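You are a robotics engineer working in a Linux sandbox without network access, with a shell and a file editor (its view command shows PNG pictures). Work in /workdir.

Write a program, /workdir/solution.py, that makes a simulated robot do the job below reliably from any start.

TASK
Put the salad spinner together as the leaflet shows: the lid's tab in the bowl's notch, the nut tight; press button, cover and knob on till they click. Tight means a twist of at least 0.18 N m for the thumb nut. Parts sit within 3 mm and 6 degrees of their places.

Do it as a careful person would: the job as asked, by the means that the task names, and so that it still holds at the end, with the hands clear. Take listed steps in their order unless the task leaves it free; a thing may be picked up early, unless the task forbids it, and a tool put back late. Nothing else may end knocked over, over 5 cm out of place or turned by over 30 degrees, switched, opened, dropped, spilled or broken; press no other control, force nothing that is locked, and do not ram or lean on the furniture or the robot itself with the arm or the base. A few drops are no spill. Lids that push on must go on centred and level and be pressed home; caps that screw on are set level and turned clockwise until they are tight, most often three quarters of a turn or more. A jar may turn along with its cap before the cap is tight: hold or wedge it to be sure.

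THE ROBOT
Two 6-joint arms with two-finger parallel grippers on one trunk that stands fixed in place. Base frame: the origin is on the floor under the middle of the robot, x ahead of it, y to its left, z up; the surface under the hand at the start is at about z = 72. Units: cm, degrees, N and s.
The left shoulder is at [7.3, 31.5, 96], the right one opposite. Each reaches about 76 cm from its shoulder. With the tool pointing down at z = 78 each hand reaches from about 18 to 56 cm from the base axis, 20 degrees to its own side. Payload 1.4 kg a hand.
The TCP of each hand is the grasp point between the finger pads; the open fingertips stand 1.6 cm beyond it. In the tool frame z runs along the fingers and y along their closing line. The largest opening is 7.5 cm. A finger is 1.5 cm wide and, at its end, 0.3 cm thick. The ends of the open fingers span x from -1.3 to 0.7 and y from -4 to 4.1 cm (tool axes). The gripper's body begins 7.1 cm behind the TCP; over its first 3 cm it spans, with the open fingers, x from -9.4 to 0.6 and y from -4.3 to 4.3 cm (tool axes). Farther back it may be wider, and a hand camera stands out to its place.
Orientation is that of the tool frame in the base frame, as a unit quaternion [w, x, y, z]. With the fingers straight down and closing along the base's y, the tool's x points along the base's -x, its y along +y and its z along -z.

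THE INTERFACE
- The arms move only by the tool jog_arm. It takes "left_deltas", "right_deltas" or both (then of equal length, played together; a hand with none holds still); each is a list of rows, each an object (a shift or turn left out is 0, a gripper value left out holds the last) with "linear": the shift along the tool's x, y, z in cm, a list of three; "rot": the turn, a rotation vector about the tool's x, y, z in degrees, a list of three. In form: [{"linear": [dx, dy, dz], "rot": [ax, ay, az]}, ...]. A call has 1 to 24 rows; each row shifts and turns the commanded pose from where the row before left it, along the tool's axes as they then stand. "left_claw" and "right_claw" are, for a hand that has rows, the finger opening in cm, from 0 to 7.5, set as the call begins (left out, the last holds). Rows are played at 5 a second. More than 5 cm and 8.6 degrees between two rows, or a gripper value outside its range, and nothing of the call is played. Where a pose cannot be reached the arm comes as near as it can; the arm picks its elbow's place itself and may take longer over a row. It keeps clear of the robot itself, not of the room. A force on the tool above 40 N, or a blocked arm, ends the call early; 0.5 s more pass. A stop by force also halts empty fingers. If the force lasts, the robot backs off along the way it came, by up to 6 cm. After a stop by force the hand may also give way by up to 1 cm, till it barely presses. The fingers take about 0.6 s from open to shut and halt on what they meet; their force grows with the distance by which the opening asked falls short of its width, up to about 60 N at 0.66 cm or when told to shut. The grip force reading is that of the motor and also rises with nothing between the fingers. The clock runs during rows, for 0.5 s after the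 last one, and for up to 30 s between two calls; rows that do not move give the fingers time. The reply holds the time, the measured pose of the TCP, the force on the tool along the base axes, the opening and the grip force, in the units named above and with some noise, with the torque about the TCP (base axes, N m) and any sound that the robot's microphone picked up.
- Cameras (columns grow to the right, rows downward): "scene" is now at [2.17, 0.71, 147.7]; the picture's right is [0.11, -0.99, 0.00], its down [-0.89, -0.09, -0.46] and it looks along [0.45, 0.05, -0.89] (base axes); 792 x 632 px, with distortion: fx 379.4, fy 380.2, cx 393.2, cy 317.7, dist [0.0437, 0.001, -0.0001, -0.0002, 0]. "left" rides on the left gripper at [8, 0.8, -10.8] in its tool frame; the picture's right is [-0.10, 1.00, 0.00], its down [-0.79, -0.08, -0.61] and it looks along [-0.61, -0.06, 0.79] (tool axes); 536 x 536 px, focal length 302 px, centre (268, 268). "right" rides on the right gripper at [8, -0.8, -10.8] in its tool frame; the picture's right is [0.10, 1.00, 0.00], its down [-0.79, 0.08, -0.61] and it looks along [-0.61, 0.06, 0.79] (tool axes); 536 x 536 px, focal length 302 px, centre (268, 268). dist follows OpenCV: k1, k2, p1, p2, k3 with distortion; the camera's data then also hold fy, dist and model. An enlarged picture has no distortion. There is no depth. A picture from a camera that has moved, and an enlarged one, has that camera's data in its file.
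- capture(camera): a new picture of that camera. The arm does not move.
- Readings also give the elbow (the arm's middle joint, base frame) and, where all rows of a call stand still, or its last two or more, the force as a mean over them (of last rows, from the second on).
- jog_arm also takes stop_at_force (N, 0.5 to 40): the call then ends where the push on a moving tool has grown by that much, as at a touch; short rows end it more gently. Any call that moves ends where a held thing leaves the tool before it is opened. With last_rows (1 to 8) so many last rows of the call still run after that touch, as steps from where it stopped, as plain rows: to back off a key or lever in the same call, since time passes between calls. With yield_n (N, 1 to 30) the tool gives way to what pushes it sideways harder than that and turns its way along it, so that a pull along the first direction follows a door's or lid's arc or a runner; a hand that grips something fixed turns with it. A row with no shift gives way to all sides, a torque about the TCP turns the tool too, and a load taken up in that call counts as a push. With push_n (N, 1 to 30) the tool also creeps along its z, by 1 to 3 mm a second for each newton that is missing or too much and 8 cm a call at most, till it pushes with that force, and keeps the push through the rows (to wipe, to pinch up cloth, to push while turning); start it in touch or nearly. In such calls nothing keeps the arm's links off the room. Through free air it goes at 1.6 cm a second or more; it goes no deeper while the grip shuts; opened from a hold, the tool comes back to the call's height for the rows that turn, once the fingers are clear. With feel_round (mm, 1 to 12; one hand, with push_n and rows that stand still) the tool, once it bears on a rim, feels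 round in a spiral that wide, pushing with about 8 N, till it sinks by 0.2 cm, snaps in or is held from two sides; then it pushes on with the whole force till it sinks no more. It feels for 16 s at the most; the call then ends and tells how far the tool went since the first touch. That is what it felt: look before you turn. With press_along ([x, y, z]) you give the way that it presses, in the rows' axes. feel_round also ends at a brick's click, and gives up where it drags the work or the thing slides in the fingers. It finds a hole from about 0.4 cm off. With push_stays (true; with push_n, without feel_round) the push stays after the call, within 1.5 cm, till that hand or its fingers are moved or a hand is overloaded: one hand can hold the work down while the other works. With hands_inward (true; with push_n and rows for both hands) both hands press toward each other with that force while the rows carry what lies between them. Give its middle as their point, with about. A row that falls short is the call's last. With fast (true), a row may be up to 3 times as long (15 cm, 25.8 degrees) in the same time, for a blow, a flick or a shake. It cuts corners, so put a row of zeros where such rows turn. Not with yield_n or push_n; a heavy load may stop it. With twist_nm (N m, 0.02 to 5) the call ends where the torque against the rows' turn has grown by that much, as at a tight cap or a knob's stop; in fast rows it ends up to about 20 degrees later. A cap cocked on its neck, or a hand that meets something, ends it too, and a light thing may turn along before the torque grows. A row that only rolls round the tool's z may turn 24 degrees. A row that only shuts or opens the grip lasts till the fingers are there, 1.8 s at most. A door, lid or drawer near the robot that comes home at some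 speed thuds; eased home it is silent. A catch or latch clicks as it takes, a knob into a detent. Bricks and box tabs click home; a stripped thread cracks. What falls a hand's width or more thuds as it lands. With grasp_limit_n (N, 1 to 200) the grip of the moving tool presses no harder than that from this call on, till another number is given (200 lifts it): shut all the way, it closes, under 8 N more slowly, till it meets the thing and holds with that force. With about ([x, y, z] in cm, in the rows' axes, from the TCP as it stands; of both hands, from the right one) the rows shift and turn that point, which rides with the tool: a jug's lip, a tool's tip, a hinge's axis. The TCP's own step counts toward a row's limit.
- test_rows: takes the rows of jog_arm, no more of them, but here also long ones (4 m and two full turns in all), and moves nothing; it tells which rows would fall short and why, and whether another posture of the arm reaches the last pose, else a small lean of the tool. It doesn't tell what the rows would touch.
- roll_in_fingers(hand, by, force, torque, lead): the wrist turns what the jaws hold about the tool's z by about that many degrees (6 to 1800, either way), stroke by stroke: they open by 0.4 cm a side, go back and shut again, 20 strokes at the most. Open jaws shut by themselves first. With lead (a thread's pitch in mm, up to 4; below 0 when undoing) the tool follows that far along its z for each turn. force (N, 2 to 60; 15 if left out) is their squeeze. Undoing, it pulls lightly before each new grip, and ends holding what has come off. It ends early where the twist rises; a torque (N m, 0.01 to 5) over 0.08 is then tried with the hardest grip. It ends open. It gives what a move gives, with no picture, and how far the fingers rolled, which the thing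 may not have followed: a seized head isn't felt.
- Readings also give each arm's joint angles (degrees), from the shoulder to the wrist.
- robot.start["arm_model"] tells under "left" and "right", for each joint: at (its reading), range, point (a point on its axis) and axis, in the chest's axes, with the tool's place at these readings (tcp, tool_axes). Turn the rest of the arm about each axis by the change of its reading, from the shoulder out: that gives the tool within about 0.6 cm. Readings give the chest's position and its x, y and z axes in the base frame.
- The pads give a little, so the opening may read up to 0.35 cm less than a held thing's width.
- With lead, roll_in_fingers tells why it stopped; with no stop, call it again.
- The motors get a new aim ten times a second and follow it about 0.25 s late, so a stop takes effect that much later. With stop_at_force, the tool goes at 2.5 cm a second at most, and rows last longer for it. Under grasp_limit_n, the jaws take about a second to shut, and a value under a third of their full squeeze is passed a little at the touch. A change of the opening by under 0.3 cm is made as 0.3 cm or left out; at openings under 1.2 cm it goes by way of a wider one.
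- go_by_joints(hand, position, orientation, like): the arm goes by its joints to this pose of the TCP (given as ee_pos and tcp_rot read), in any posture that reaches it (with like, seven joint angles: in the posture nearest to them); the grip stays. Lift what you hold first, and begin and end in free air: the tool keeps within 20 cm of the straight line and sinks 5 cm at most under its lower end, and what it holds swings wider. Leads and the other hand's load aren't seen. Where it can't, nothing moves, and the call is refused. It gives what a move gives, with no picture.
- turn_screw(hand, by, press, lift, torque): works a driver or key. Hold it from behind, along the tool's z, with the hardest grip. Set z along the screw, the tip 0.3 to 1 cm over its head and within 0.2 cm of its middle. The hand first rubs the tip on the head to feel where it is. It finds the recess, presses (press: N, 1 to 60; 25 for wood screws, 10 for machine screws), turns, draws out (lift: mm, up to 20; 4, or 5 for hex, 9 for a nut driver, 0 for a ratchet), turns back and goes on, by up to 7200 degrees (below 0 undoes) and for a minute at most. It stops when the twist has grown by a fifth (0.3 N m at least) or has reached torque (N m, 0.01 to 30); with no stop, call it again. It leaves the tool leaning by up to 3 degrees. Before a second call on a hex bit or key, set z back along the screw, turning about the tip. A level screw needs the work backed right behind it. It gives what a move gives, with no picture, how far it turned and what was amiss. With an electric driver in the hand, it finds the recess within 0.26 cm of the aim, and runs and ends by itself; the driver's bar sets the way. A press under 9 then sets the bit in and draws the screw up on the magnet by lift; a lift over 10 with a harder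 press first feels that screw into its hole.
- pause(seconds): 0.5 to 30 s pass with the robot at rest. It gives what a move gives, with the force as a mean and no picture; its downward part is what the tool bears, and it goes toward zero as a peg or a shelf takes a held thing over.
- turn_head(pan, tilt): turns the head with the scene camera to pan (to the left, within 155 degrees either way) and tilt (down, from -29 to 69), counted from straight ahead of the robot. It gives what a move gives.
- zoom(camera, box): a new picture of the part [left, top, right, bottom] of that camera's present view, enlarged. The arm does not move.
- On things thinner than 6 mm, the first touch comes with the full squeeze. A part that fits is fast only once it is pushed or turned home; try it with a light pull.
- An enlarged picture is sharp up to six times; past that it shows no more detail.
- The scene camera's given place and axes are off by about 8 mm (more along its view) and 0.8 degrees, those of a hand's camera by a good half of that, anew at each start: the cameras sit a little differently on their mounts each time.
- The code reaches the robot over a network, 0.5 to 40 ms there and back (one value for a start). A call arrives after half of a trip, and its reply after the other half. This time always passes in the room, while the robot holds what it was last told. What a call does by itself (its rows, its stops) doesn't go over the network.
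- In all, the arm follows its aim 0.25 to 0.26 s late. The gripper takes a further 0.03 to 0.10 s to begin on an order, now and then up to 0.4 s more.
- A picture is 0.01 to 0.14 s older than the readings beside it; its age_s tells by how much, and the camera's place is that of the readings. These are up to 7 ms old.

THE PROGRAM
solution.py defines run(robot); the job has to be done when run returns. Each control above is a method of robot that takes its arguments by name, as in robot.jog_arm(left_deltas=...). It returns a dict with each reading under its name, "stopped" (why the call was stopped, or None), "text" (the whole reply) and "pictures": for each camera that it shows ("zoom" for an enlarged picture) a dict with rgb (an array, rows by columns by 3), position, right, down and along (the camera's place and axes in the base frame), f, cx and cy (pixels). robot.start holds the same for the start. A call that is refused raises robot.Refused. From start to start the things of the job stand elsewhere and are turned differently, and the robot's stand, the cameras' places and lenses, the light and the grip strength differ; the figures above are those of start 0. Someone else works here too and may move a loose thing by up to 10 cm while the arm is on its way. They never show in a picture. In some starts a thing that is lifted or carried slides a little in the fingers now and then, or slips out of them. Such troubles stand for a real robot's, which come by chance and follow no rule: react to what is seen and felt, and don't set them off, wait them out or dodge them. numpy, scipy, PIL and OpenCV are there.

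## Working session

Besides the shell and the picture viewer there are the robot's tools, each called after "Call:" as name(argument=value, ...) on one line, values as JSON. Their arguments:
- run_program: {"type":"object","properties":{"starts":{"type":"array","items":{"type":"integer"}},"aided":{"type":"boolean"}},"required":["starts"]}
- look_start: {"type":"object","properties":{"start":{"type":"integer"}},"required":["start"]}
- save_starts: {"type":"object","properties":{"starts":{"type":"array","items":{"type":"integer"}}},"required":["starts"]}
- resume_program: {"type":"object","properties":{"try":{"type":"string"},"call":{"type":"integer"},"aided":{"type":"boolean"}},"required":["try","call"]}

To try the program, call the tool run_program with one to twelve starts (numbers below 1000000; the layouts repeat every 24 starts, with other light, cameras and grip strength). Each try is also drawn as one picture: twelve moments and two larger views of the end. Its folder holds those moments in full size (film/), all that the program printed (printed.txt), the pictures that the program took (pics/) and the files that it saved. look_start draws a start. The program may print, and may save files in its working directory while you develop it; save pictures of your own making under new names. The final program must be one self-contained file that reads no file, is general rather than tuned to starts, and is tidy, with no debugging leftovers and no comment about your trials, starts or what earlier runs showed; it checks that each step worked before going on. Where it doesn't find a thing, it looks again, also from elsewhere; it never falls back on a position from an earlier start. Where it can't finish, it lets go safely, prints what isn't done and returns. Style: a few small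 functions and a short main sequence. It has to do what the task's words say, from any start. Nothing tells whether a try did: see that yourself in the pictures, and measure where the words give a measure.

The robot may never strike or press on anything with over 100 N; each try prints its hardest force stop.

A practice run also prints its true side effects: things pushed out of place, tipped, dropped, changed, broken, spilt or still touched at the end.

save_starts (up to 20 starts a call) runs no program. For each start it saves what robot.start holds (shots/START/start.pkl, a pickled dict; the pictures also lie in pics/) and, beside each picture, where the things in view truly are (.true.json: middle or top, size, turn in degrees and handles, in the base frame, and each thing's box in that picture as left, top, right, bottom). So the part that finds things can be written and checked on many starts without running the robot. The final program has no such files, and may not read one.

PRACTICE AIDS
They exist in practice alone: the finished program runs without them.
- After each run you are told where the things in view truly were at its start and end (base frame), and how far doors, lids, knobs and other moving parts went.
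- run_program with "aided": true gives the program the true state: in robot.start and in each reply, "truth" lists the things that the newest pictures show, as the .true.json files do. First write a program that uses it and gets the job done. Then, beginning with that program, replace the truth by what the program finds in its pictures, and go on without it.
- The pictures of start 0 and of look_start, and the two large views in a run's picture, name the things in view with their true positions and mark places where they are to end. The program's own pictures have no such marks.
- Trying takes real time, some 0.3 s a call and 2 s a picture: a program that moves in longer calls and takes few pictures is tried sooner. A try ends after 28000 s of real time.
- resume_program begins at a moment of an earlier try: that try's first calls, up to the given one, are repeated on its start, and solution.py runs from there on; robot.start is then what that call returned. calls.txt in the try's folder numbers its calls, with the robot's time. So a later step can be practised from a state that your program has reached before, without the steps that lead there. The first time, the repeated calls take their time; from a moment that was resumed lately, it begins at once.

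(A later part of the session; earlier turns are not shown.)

```bash
cd /workdir && ls && wc -l src/*.py
```

```text
an1.py
an10.py
an2.py
an20.py
an21.py
an22.py
an23.py
an24.py
an25.py
an26.py
an27.py
an28.py
an3.py
an4.py
an5.py
an6.py
an7.py
an8.py
an9.py
build.py
calib.py
calib2.py
calib3.py
calib_f.py
dev.py
lg.sh
mont.py
mv.py
pics
plot.py
runs
shots
show.py
solution.py
src
src_ctx3
src_ctx6
start0
v
   292 src/arm.py
   123 src/debug.py
    13 src/exp1.py
    32 src/exp2.py
    12 src/exp3.py
    25 src/exp4.py
    16 src/exp5.py
    11 src/exp_a.py
    22 src/exp_base.py
    30 src/exp_ins.py
    11 src/exp_put.py
    10 src/exp_t.py
   548 src/job.py
   100 src/kin.py
    66 src/models.py
    26 src/params.py
    83 src/parts.py
   158 src/plan.py
   118 src/survey.py
   240 src/vis.py
  1936 total
```

```bash
cd /workdir && cat src/job.py
```

```text
# ---------------------------------------------------------------- the job

STAND = Shape(prism(oblong(50, 96), 74, 96, at=(-7, 0)))
FOUND = 0.68
# The reading of the torque includes up to 0.2 N m of the joints' friction.
TIGHT = 0.42
# Till the nut holds it down, the crank tips by its own weight.
TIPPED = rise(0.67) @ turn(y=17)
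TABLE_CORNERS = (28, 64, TABLE), (28, -64, TABLE), (80, 0, TABLE)
COVERED = Shape(*SHAPES['lid'].lofts, *[piece + [AXLE[0] - 1.41, 0, 0] for piece in SHAPES['cover'].lofts])


class Failure(Exception):
    pass


def twin(part, T, like):
    """Of the poses that look the same as T, the one nearest to another."""
    spin = -yaw_of(inv(like) @ T)
    return T @ turn(z=part.period * round(spin / part.period) if part.period else spin)


def astray(T, seat):
    """How far a pose is from a seat: across and up in cm, and its tilt."""
    offset = inv(seat) @ T
    return np.array([np.linalg.norm(offset[:2, 3]), abs(offset[2, 3]), tilt(offset)])


def grounded(view, part, T, floor):
    """A small part's distance is told better by the table under it than by its size."""
    ray = unit(apply(T, part.shape.middle) - view.eye)
    return T if part.big else pose(ray * (floor - apply(T, part.shape.points)[:, 2].min()) / ray[2]) @ T


class Job:
    def __init__(self, robot):
        self.robot, self.head = robot, None
        self.arms = [Arm(robot, side) for side in SIDE]
        self.parts = make_parts()
        self.bowl, self.lid = self.parts['bowl'], self.parts['lid']
        self.bowl.placed = True
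        dbg_begin(self)

    def others(self, part):
        return [other for other in self.parts.values() if other is not part and other.pose is not None]

    def blockers(self, part, arm=None):
        """What may hide some of the part. Once on, the cover counts as a piece of the lid."""
        skipped = (self.bowl, self.parts['cover']) if self.lid.shape is COVERED else (self.bowl,)
        near = [(other.shape, other.pose) for other in self.others(part) if other not in skipped and
                np.linalg.norm(other.pose[:2, 3] - part.pose[:2, 3]) < other.shape.radius + part.shape.radius + 6]
        return near + ([arm.blocker()] if arm else [])

    def top(self):
        """The uppermost big part of the spinner so far."""
        return [part for part in self.parts.values() if part.big and part.placed][-1]

    # ------------------------------------------------------------ getting to know the scene

    def floor(self, view, spot):
        """The height of what the view shows at a spot: the lid, or else the table."""
        if self.lid.placed:
            height = self.lid.pose[2, 3]
            if np.linalg.norm(view.at_height(view.project(spot)[0], height + 1)[:2] - self.lid.pose[:2, 3]) < 10:
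                return height
        return TABLE + 0.4

    def viewpoints(self):
        """The scene camera, twice, and then the hand cameras over the table."""
        yield from (self.head, self.head)
        for arm in self.arms:
            for x, y, heading, lean in ((42, 22, -20, 0), (30, 36, 10, -20), (30, 10, -30, -20), (42, 40, 30, 0)):
                self.travel(arm, hand_pose((x, y * SIDE[arm.side], 98), heading * SIDE[arm.side], lean))
                yield arm
            self.park(arm)

    def find(self, part, floors=None, doubt=(0.5, 15)):
        """Look for the part on the whole table."""
        for eye in self.viewpoints():
            wide = eye.look(TABLE_CORNERS, 0)
            for spot in blobs(wide, part, self.others(part))[:8]:
                view, floor = eye.look([spot], part.shape.radius + 4), self.floor(wide, spot)
                score, T = locate(view, part, spot, floors or (floor,), doubt)
                dbg('  find', part.name, spot, score, dbg_pose(T))
                dbg_view('find %s: %.2f' % (part.name, score), view, [(part.shape, T)])
                if score > FOUND:
                    part.pose = grounded(view, part, T, floor)
                    return eye is self.head or self.park(eye)
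        raise Failure('the %s is nowhere to be seen' % part.name)

    def refind(self, part):
        """Look for the part where it was last seen, and else everywhere."""
        view = self.head.look([apply(part.pose, part.shape.middle)], part.shape.radius + 4)
        score, T = match(view, part, [part.pose], 2.0, (0.5, 8), self.blockers(part))
        dbg('  refind', part.name, score, dbg_pose(T))
        dbg_view('refind %s: %.2f' % (part.name, score), view, [(part.shape, T)])
        floor = apply(part.pose, part.shape.points)[:, 2].min()
        if score > FOUND:
            part.pose = grounded(view, part, T, floor if floor > 77 else TABLE + 0.4)
        else:
            self.find(part)

    def survey(self):
        for arm in self.arms:
            self.park(arm)
        self.head = Head(self.robot)
        big = [self.parts[name] for name in ('basket', 'drive plate', 'lid')]
        for part in big:
            self.find(part, (71.5, 73, 74.5), (2, 10))
        eye, up = self.head.pose[:3, 3], unit(np.median([part.pose[:3, 2] for part in big], axis=0))
        level = pose(eye, rot(np.degrees(np.cross(up, UP)))) @ pose(-eye)
        level = rise(BOARD - np.median([(level @ part.pose)[2, 3] for part in big] - np.array([0, 1.02, 1.12]))) @ level
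        for thing in big + [self.head]:
            thing.pose = level @ thing.pose
        self.find(self.bowl, (TABLE,), (0.15, 0.3))
        for part in sorted(self.parts.values(), key=lambda part: -part.shape.radius):
            if not part.big:
                self.find(part)

    def calibrate(self, arm):
        """Find the hand camera's place from the fingers that it shows, and the arm's offsets from the bowl."""
        way = self.bowl.pose[:2, 3] - [6, 30 * SIDE[arm.side]]
        heading, best, tips = np.degrees(np.arctan2(way[1], way[0])), 0, fingertips(7.5)
        for back, height, lean, swing in ((10, 22, 10, 0), (4, 20, 25, 15), (2, 18, 35, -15)):
            self.travel(arm, hand_pose(self.bowl.pose[:3, 3] + np.r_[-back * unit(way), height], heading + swing, lean))
            view = arm.look(apply(arm.pose, tips.points), 1.5)
            score, T = search(view, tips, [arm.pose], 1.5, doubt=(0.5, 0.3))[0]
            dbg('  lens', score, twist(np.eye(4), inv(arm.pose) @ T))
            dbg_view('lens: %.2f' % score, view, [(tips, T)])
            if score > best:
                best, arm.lens = score, inv(T) @ arm.pose @ arm.lens
            view = arm.look(apply(self.bowl.pose, self.bowl.shape.points), 5)
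            score, T = search(view, self.bowl.shape, [self.bowl.pose], 5, blockers=[arm.blocker()], doubt=(3, 8))[0]
            score, T = polish(view, self.bowl.shape, T, [arm.blocker()], (2, 5))
            dbg('  bowl', score, dbg_pose(T))
            dbg_view('bowl: %.2f' % score, view, [(self.bowl.shape, T)], [arm.blocker()])
            if score > 0.5:
                arm.learn(T, self.bowl.pose)
        self.park(arm)

    def track(self):
        """Follow the spinner if it has been shifted."""
        top = self.top()
        guesses = [top.pose @ turn(z=a) for a in (range(-30, 31, 5) if top.shape is COVERED else [0])]
        for slack in (1.0, 12.0):
            view = self.head.look(apply(top.pose, top.shape.points), slack + 0.5)
            score, T = match(view, top, guesses, slack, (1, 1, 0.03, 0.3, 0.3, 4), self.blockers(top) if slack < 2 else (), top.name != 'lid')
            dbg('  track', top.name, score, twist(top.pose, twin(top, T, top.pose)))
            dbg_view('track %s: %.2f' % (top.name, score), view, [(top.shape, T)], self.blockers(top))
            if score > 0.5:
                spin = wrap(yaw_of(inv(top.pose) @ T), top.period or 1) * (top.shape is COVERED or top.name == 'drive plate')
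                shift = pose([*T[:2, 3], 0]) @ turn(z=spin * (top is self.lid)) @ pose([*-top.pose[:2, 3], 0])
                for part in self.parts.values():
                    part.pose = shift @ part.pose if part.placed else part.pose
                top.pose = top.pose @ turn(z=spin * (top is not self.lid))
                return self.parts['crank'].placed and self.track_crank(view, self.parts['crank'])

    def track_crank(self, view, crank):
        """The crank may turn along with the nut, and it rises as the nut comes down."""
        hub = self.parts['large gear'].pose @ pose(crank.seat)
        guesses = [hub @ turn(z=a) @ T for a in range(0, 360, 10) for T in (turn(), TIPPED)]
        score, T = match(view, crank, guesses, 0.5, (0.2, 5), self.blockers(crank))
        dbg('  crank', score, dbg_pose(T), astray(T, hub))
        if score > 0.5:
            crank.pose = T if tilt(T) > 3 else hub @ turn(z=yaw_of(inv(hub) @ T))

    # ------------------------------------------------------------ moving about

    def travel(self, arm, target):
        """Up, in front of the leaflet, across and down."""
        points = hand_points(7.5)[:, :3]
        if arm.load:
            points = np.r_[points, apply(arm.held, arm.load.shape.points)]
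        tops = [apply(part.pose, part.shape.points)[:, 2].max() for part in self.others(arm.load)]
        ends = [rise(max(0, max(tops, default=90) + 3 - apply(T, points)[:, 2].min())) @ T for T in (arm.pose, target)]
        drawn = [pose([min(0, 67 - apply(T, points)[:, 0].max()), 0, 0]) @ T for T in ends]
        near = np.linalg.norm((target - arm.pose)[:2, 3]) < 3
        arm.go(*([] if near else [ends[0], *drawn, ends[1]]), target)

    def park(self, arm):
        arm.unpin()
        self.travel(arm, arm.place(np.array([50 * SIDE[arm.side], 0, 0, -10, 0, 0])))
        arm.parked = True

    def seats(self, part):
        """The poses in which the part may go on: gears in mesh, the crank pointing outward."""
        def spin(name):
            return yaw_of(inv(self.bowl.pose) @ self.parts[name].pose)

        spins = np.arange(0.0, 360, 30 if part.name == 'drive plate' else part.period or 15)
        if part.name == 'large gear':
            spins -= wrap(spin('small gear'), 30) / 2
        if part.name == 'crank':
            spins -= 90 * round(spin('large gear') / 90)
        return [self.parts[part.mate].pose @ pose(part.seat) @ turn(z=a) for a in spins]

    def seat(self, part, like):
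        return min(self.seats(part), key=lambda T: abs(yaw_of(inv(like) @ T)))

    def spots(self, part):
        return free_spots(self.head.look(TABLE_CORNERS, 0), part, self.others(part))

    def plan(self, part):
        obstacles = [(other.shape, other.pose, 0.5 if other.name in ('bowl', 'basket') else None) for other in self.others(part)]
        planner = Planner(self.arms, part, self.seats(part), obstacles + [(STAND, np.eye(4), None)])
        move = planner.direct(part.pose)
        if not part.big and (not move or move.cost > 3):
            move = planner.detour(part.pose, self.spots(part), move.cost if move else 20) or move
        if not move:
            raise Failure('the %s is out of reach' % part.name)
        dbg('  plan', part.name, move.arm.side, 'home' if move.home else 'to ' + dbg_pose(move.goal), 'cost', move.cost, 'q', move.arm.joints(part.pose @ move.grip), move.arm.joints(move.goal @ move.grip), 'grip', move.grip[:3, 3])
        return move

    # ------------------------------------------------------------ taking

    def sight(self, arm, part, slack):
        """Refine the pose of a part on the table with the hand camera."""
        view = arm.look(apply(part.pose, part.shape.points), slack + 0.5)
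        blockers = self.blockers(part, arm)
        score, T = match(view, part, [part.pose], slack, (slack / 2, 8), blockers)
        dbg('  sight', part.name, score, dbg_pose(T), twist(part.pose, twin(part, T, part.pose)))
        dbg_view('sight %s: %.2f' % (part.name, score), view, [(part.shape, T)], blockers)
        if score < 0.5:
            raise Mishap('it is not where it was')
        part.pose = twin(part, T, part.pose)

    def take(self, part, move):
        arm = move.arm
        arm.grip(7.5)
        self.travel(arm, rise(6) @ part.pose @ move.grip)
        self.sight(arm, part, 2.5)
        arm.grip(move.width + 1.8)
        arm.go(rise(2.5) @ part.pose @ move.grip)
        self.sight(arm, part, 0.8)
        arm.settle(rise(2.0) @ part.pose @ move.grip, [0.2, 0.15, 0.5, 2, 2, 2], tries=3)
        arm.slide(rise(0.3) @ part.pose @ move.grip)
        self.sight(arm, part, 0.4)
        arm.settle(part.pose @ move.grip, [0.15, 0.12, 0.1, 2.5, 2.5, 2.5], tries=4)
        dbg('  at grip', arm.error(part.pose @ move.grip))
        arm.relax()
        arm.grip(0)
        dbg('  gripped', arm.opening, 'want', move.width, arm.error(part.pose @ move.grip))
        if not move.gripping():
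            raise Mishap('the fingers missed it')
        arm.move, arm.load, arm.held, arm.clicked, move.start = move, part, inv(arm.pose) @ part.pose, False, part.pose
        arm.go(rise(4) @ arm.pose)
        if not part.big:
            self.gauge(arm, arm.look(apply(arm.pose @ arm.held, part.shape.points), 1.1), True)

    def gauge(self, arm, view, wide):
        """Measure how the part sits in the fingers."""
        part = arm.load
        guess = part.pose = arm.pose @ arm.held
        blockers = self.blockers(part, arm)
        score, T = fit(view, part.shape, guess, blockers, (6, 3, 1.5), (0.05, 2))
        if wide or score < 0.85 * arm.clarity:
            score, T = max((score, T), match(view, part, [guess], 0.8, (0.4, 8), blockers, False), key=first)
            arm.clarity = score if wide else max(score, 0.93 * arm.clarity)
        dbg('  held', score, twist(guess, twin(part, T, guess)), 'opening', arm.opening)
        dbg_view('load %s: %.2f' % (part.name, score), view, [(part.shape, T)], blockers, only=wide or score < 0.45)
        if score < 0.45:
            raise Mishap('it has slipped')
        part.pose = twin(part, T, guess)
        arm.held = inv(arm.pose) @ part.pose

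    # ------------------------------------------------------------ placing

    def watch_big(self, arm, wide):
        """Measure a big part in the hand with the scene camera."""
        part, guess = arm.load, arm.pose @ arm.held
        view, blockers = self.head.look(apply(guess, part.shape.points), 1.5), [arm.blocker(0.5)]
        score, T = fit(view, part.shape, guess, blockers, (20, 12, 6, 3, 1.8), (0.5, 2))
        if wide or score < 0.85 * arm.clarity:
            score, T = max((score, T), match(view, part, [guess], 2.5, (1.0, 6), blockers, False), key=first)
            arm.clarity = score
        T = twin(part, T, guess)
        dbg('  watch', part.name, score, dbg_pose(T), twist(guess, T))
        dbg_view('watch %s: %.2f' % (part.name, score), view, [(part.shape, T)], blockers)
        if score < 0.4:
            raise Mishap('it has slipped')
        arm.pin(pose(guess[:3, 3]), pose(T[:3, 3]))
        arm.held = inv(arm.pose) @ T

    def register(self, arm, part, wide):
        """Measure the hand against the lid, in a picture of the part. Gives that picture."""
        view = arm.look(apply(part.pose, part.shape.points), 20 if wide else 3.5)
        shape, blockers = self.lid.shape, self.blockers(self.lid, arm)
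        score, T = fit(view, shape, self.lid.pose, blockers, (12, 6, 3, 1.5), (0.5, 2) if wide else (0.2, 0.25))
        if wide or score < 0.5:
            score, T = max([(score, T)] + search(view, shape, [self.lid.pose], 2.5, None, blockers, doubt=(1, 3)), key=first)
            score, T = polish(view, shape, T, blockers, (0.5, 2))
        dbg('  lid', score, twist(self.lid.pose, T))
        if score < 0.4:
            dbg_view('lost lid: %.2f' % score, view, [(shape, T)], blockers)
            raise Mishap('the lid is out of sight')
        arm.pin(T, self.lid.pose)
        return view.moved(self.lid.pose @ inv(T))

    def watch_small(self, arm, wide):
        """Measure the hand against the lid, and the part in the hand, in one picture."""
        part, mate = arm.load, self.parts[arm.load.mate]
        part.pose = arm.pose @ arm.held
        view = self.register(arm, part, wide)
        if not wide:
            self.gauge(arm, view, False)
        if mate.name == 'crank':
            score, T = fit(view, mate.shape, mate.pose, self.blockers(mate, arm), (12, 6, 3, 1.5), (0.2, 3))
            dbg('  mate', score, twist(mate.pose, T))
            mate.pose = T if score > 0.45 else mate.pose
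        dbg_view('held %s' % part.name, view, [(part.shape, arm.pose @ arm.held)] + self.blockers(part), [arm.blocker()])

    def watch(self, move, wide=False):
        """Where the held part is from its seat, in the arm's axes."""
        arm = move.arm
        (self.watch_big if arm.load.big else self.watch_small)(arm, wide)
        arm.load.pose = arm.pose @ arm.held
        move.goal = self.seat(arm.load, move.goal)
        return -arm.error(move.goal @ inv(arm.held), arm.held[:3, 3])

    def over(self, move, height, outward=0.0, aside=0.0, spin=0.0):
        """The tool pose that holds the part over its seat, with the elbow as it will be at the seat."""
        arm = move.arm
        q = np.clip(arm.joints(move.goal @ turn(z=spin) @ inv(arm.held)), STEADY, HIGH)
        T = arm.place(arm.lifted(q, arm.held[:3, 3], height))
        return pose(move.goal[:3, 3] + rot([0, 0, q[0]]) @ [outward, aside, height] - apply(T, arm.held[:3, 3])) @ T

    def align(self, move, height, tolerance, aside, spin):
        """Hold the part a little over the height, so that the shoulder's arc brings it down just inward of its place."""
        arm, point = move.arm, move.arm.held[:3, 3]
        limits = np.array([max(tolerance, 0.08), tolerance, max(tolerance, 0.2), *[1.2 if arm.load.shape.radius > 4 else 2.5] * 2, 1.2 if arm.load.period else 8])
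        arm.slide(self.over(move, height + 0.55, spin=spin), point, free=False)
        slope = np.divide(*arm.jacobian(point)[[0, 2], 1])
        for _ in range(9):
            self.watch(move)
            target = self.over(move, height + 0.35, 0.35 * slope - 0.04, aside, spin)
            miss = arm.error(target, point)
            miss[0] -= slope * miss[2]
            dbg('  align', -miss)
            if np.all(np.abs(miss) < 1.3 * limits) or not arm.nudge(target, limits, point):
                break
        return 0.35 - miss[2]

    def sink(self, move, height):
        """Lower the part to this height over its seat, if it goes easily."""
        arm, point = move.arm, move.arm.held[:3, 3]
        for _ in range(4):
            excess = -arm.error(self.over(move, height), point)[2]
            if excess > 0.1:
                arm.step(arm.lifted(arm.q, point, -min(excess + 0.1, 1)) - arm.q, free=False)
        return self.watch(move)

    def enter(self, move, height, tolerance):
        """Sink the part well past the height where it meets its mate."""
        arm, past = move.arm, max(height - 0.75, move.arm.load.drop)
        for aside, spin in zip((0, 0, 1, -1, 0, 0, 2, -2, 0, 0, 1, -1), (0, 0, 1, -1, 2, -2, 0, 0, 3, -3, 4, -4)):
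            gap = self.align(move, height, tolerance, 0.04 * aside, spin * arm.load.play)
            arm.peck(gap, gap + min(0.4, height - past), arm.held[:3, 3])
            after = self.sink(move, past)
            dbg('  PECK', arm.load.name, height, 'to', after)
            if after[2] < past + 0.2 and np.linalg.norm(after[:2]) < tolerance + 0.35:
                return True
        return False

    def put(self, part, move):
        arm = move.arm
        self.travel(arm, self.over(move, part.gates[0][0] + 1.5))
        self.watch(move, wide=True)
        arm.settle(self.over(move, part.gates[0][0] + 1.2), (0.3, 0.3, 0.4, 0.6, 0.6, 0.6), arm.held[:3, 3], 3)
        for height, tolerance in part.gates:
            if not self.enter(move, height, tolerance):
                raise Mishap('it would not go on')
        after = self.sink(move, part.drop - 0.3)
        dbg('  down', after)
        dbg_checkpoint(self, 'down ' + part.name, move)
        if part.name in ('button', 'cover', 'knob'):
            self.press(move)
        part.fast = arm.clicked or part.name == 'nut'
        self.let_go(arm, 0.4 if part.name == 'basket' else 1.0)
        part.pose = move.goal
        self.inspect(part, move)

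    def press(self, move):
        arm, rest = move.arm, move.arm.q
        for force in (3, 6, 9, 12, 15, 18, 22, 26, 30, 34):
            if arm.clicked:
                break
            arm.send(arm.bearing(rest, force, arm.held[:3, 3]))
            dbg('  press', force, DBG['moves'][-1]['ft_force'], DBG['moves'][-1]['moment'], 'dq', arm.q - rest)
        arm.send(arm.bearing(rest, 2, arm.held[:3, 3]))
        if not arm.clicked:
            raise Mishap('it did not click')

    def see_nut(self, arm, nut, view):
        """Find the nut on the axle, and take the hand's bearings from it. Gives how far it is over its seat."""
        score, T = match(view, nut, [nut.pose], 1.0, (0.5, 0.5), [arm.blocker()])
        dbg('  nut', score, (T - nut.pose)[:3, 3], 'height', T[2, 3] - self.seats(nut)[0][2, 3] + THREAD)
        dbg_view('nut: %.2f' % score, view, [(nut.shape, T)], [arm.blocker()])
        if score < 0.5:
            raise Mishap('it is out of sight')
        nut.pose = pose([*nut.pose[:2, 3], T[2, 3]])
        arm.pin(pose(T[:3, 3]), nut.pose)
        return T[2, 3] - self.seats(nut)[0][2, 3] + THREAD

    def stroke(self, arm, nut, force=12, rate=1):
        """Turn the open hand back, grip the nut and turn it, bearing down so that the bowl stays. Gives whether it got tight."""
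        path = arm.arc(apply(nut.pose, 0.85 * UP))
        arm.go(*map(arm.place, path[:np.abs(path - arm.q)[:, 5].argmin() + 1:9][::-1]))
        self.see_nut(arm, nut, arm.look(apply(nut.pose, nut.shape.points), 1.5))
        path = arm.arc(apply(nut.pose, 0.85 * UP))
        arm.settle(arm.place(path[0]), (0.2, 0.12, 0.2, 3, 3, 3), TIP, 4)
        arm.relax()
        dbg('     at', len(path), arm.error(arm.place(path[0]), TIP)[:3])
        if np.abs(arm.error(arm.place(path[0]), TIP)[:3]).max() > 0.35:
            return False
        arm.grip(0, 200)
        tight = 2.2 < arm.opening < 2.62 and arm.screw(path, force, TIGHT, rate)
        dbg_truth('nut', 'bowl', 'crank arm')
        arm.relax()
        arm.grip(4.2)
        return tight

    def tighten(self, nut):
        """Turn the nut till the twist stops it; at the next call, see that it is down. Gives whether it is."""
        arm = max(self.arms, key=lambda arm: np.ptp(np.r_[0, arm.arc(nut.pose[:3, 3])[:, 5]]))
        path = arm.arc(apply(nut.pose, 3.5 * UP))
        arm.grip(4.2)
        self.travel(arm, arm.place(path[len(path) // 2]))
        self.register(arm, nut, True)
        if self.see_nut(arm, nut, self.register(arm, nut, False)) < 0.15 and nut.tight:
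            return True
        arm.slide(rise(-2.65) @ arm.pose, TIP)
        nut.tight = any(self.stroke(arm, nut) for _ in range(30))
        return False

    def lay(self, part, arm, goal):
        """Set the held part down on the table."""
        self.travel(arm, rise(2.5) @ goal @ inv(arm.held))
        arm.touch_down(rise(-2.5) @ goal @ inv(arm.held))
        part.pose = arm.pose @ arm.held
        dbg('  laid', dbg_pose(part.pose), 'lowest', apply(part.pose, part.shape.points)[:, 2].min())
        self.let_go(arm, 1.2)

    def let_go(self, arm, spread):
        arm.relax()
        arm.grip(arm.opening + spread)
        arm.held = arm.load = None
        arm.slide(rise(2.5) @ arm.pose, free=False)

    def inspect(self, part, move):
        """Check that the part sits on its seat."""
        if part.big:
            self.park(move.arm)
            view, blockers = self.head.look(apply(part.pose, part.shape.points), 1.5), self.blockers(part)
        else:
            view, blockers = self.register(move.arm, part, False), self.blockers(part, move.arm)
        places = [move.goal] + [move.goal @ TIPPED] * (part.name == 'crank')
        score, T = match(view, part, places, 1.0, (0.5, 5), blockers, part.big)
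        part.pose = min(places, key=lambda place: astray(T, place)[2])
        dbg('  INSPECT', part.name, score, dbg_pose(T), astray(T, part.pose), 'yaw', wrap(yaw_of(inv(move.goal) @ T), part.period or 1))
        dbg_view('inspect %s: %.2f' % (part.name, score), view, [(part.shape, T)], blockers)
        dbg_truth(part.name)
        if score < 0.4 or np.any(astray(T, part.pose) > ((0.6, 0.4, 2) if part.big else (0.25, 0.25, 8))):
            part.pose = T
            raise Mishap('it does not sit right')
        part.placed = True
        if part.name in ('small gear', 'large gear'):
            part.pose = part.pose @ turn(z=wrap(yaw_of(inv(part.pose) @ T), part.period))

    def clear(self, arm):
        """Put back what the hand still holds, and park it."""
        part, move = arm.load, arm.move
        if part:
            part.fast = arm.clicked or part.name == 'nut' and np.all(astray(arm.pose @ arm.held, move.goal) < (0.4, 0.3, 10))
        if part and move.gripping() and not part.fast:
            self.lay(part, arm, move.start if move.start[2, 3] < 78 else resting(part, turn(), *self.spots(part)[0][:2], BOARD))
        elif part or arm.shut:
            self.let_go(arm, 1.2)
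        self.park(arm)

    def clear_hands(self):
        for arm in self.arms * 3:
            try:
                arm.parked or self.clear(arm)
            except Mishap as mishap:
                print('while clearing the hands:', mishap)
                dbg('  MISHAP clearing', str(mishap))

    def mount(self, part):
        """Move the part to its seat, or else to where it can be taken better. Gives whether it is on."""
        self.refind(part)
        if part.fast and astray(part.pose, self.seats(part)[0])[0] < 1:
            part.pose, part.placed = self.seat(part, part.pose), True
            return True
        move = self.plan(part)
        self.take(part, move)
        dbg_checkpoint(self, 'held ' + part.name, move)
        if move.home:
            self.put(part, move)
        else:
            self.lay(part, move.arm, move.goal)
        return part.placed

    def persist(self, step, part):
        """Repeat a step till it is done, with the hands cleared after each go."""
        for _ in range(8):
            done = False
            try:
                self.track()
                done = step(part)
            except Mishap as mishap:
                print('%s: %s; trying again' % (part.name, mishap))
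                dbg('  MISHAP', part.name, str(mishap))
            self.clear_hands()
            if done:
                return
        raise Failure('no way was found to %s the %s' % (step.__name__, part.name))

    def assemble(self):
        for part in self.parts.values():
            if not part.placed:
                self.persist(self.mount, part)
                dbg_checkpoint(self, part.name)
            if part.name == 'cover':
                self.lid.shape = COVERED
            if part.name == 'nut' and not part.tight:
                self.persist(self.tighten, part)
                dbg_checkpoint(self, 'tight')

    def report(self):
        left = [part.name for part in self.parts.values() if not part.placed] + ['tightening the nut'] * (not self.parts['nut'].tight)
        print('Not done: ' + ', '.join(left) if left else 'The spinner is together.')


def run(robot):
    job = Job(robot)
    try:
        job.survey()
        for arm in job.arms:
            job.calibrate(arm)
        dbg_checkpoint(job, 'survey')
        job.assemble()
    except (Failure, Mishap, robot.Refused) as trouble:
        print('Stopped:', trouble)
        dbg('  STOPPED', str(trouble))
        job.clear_hands()
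    job.report()
```

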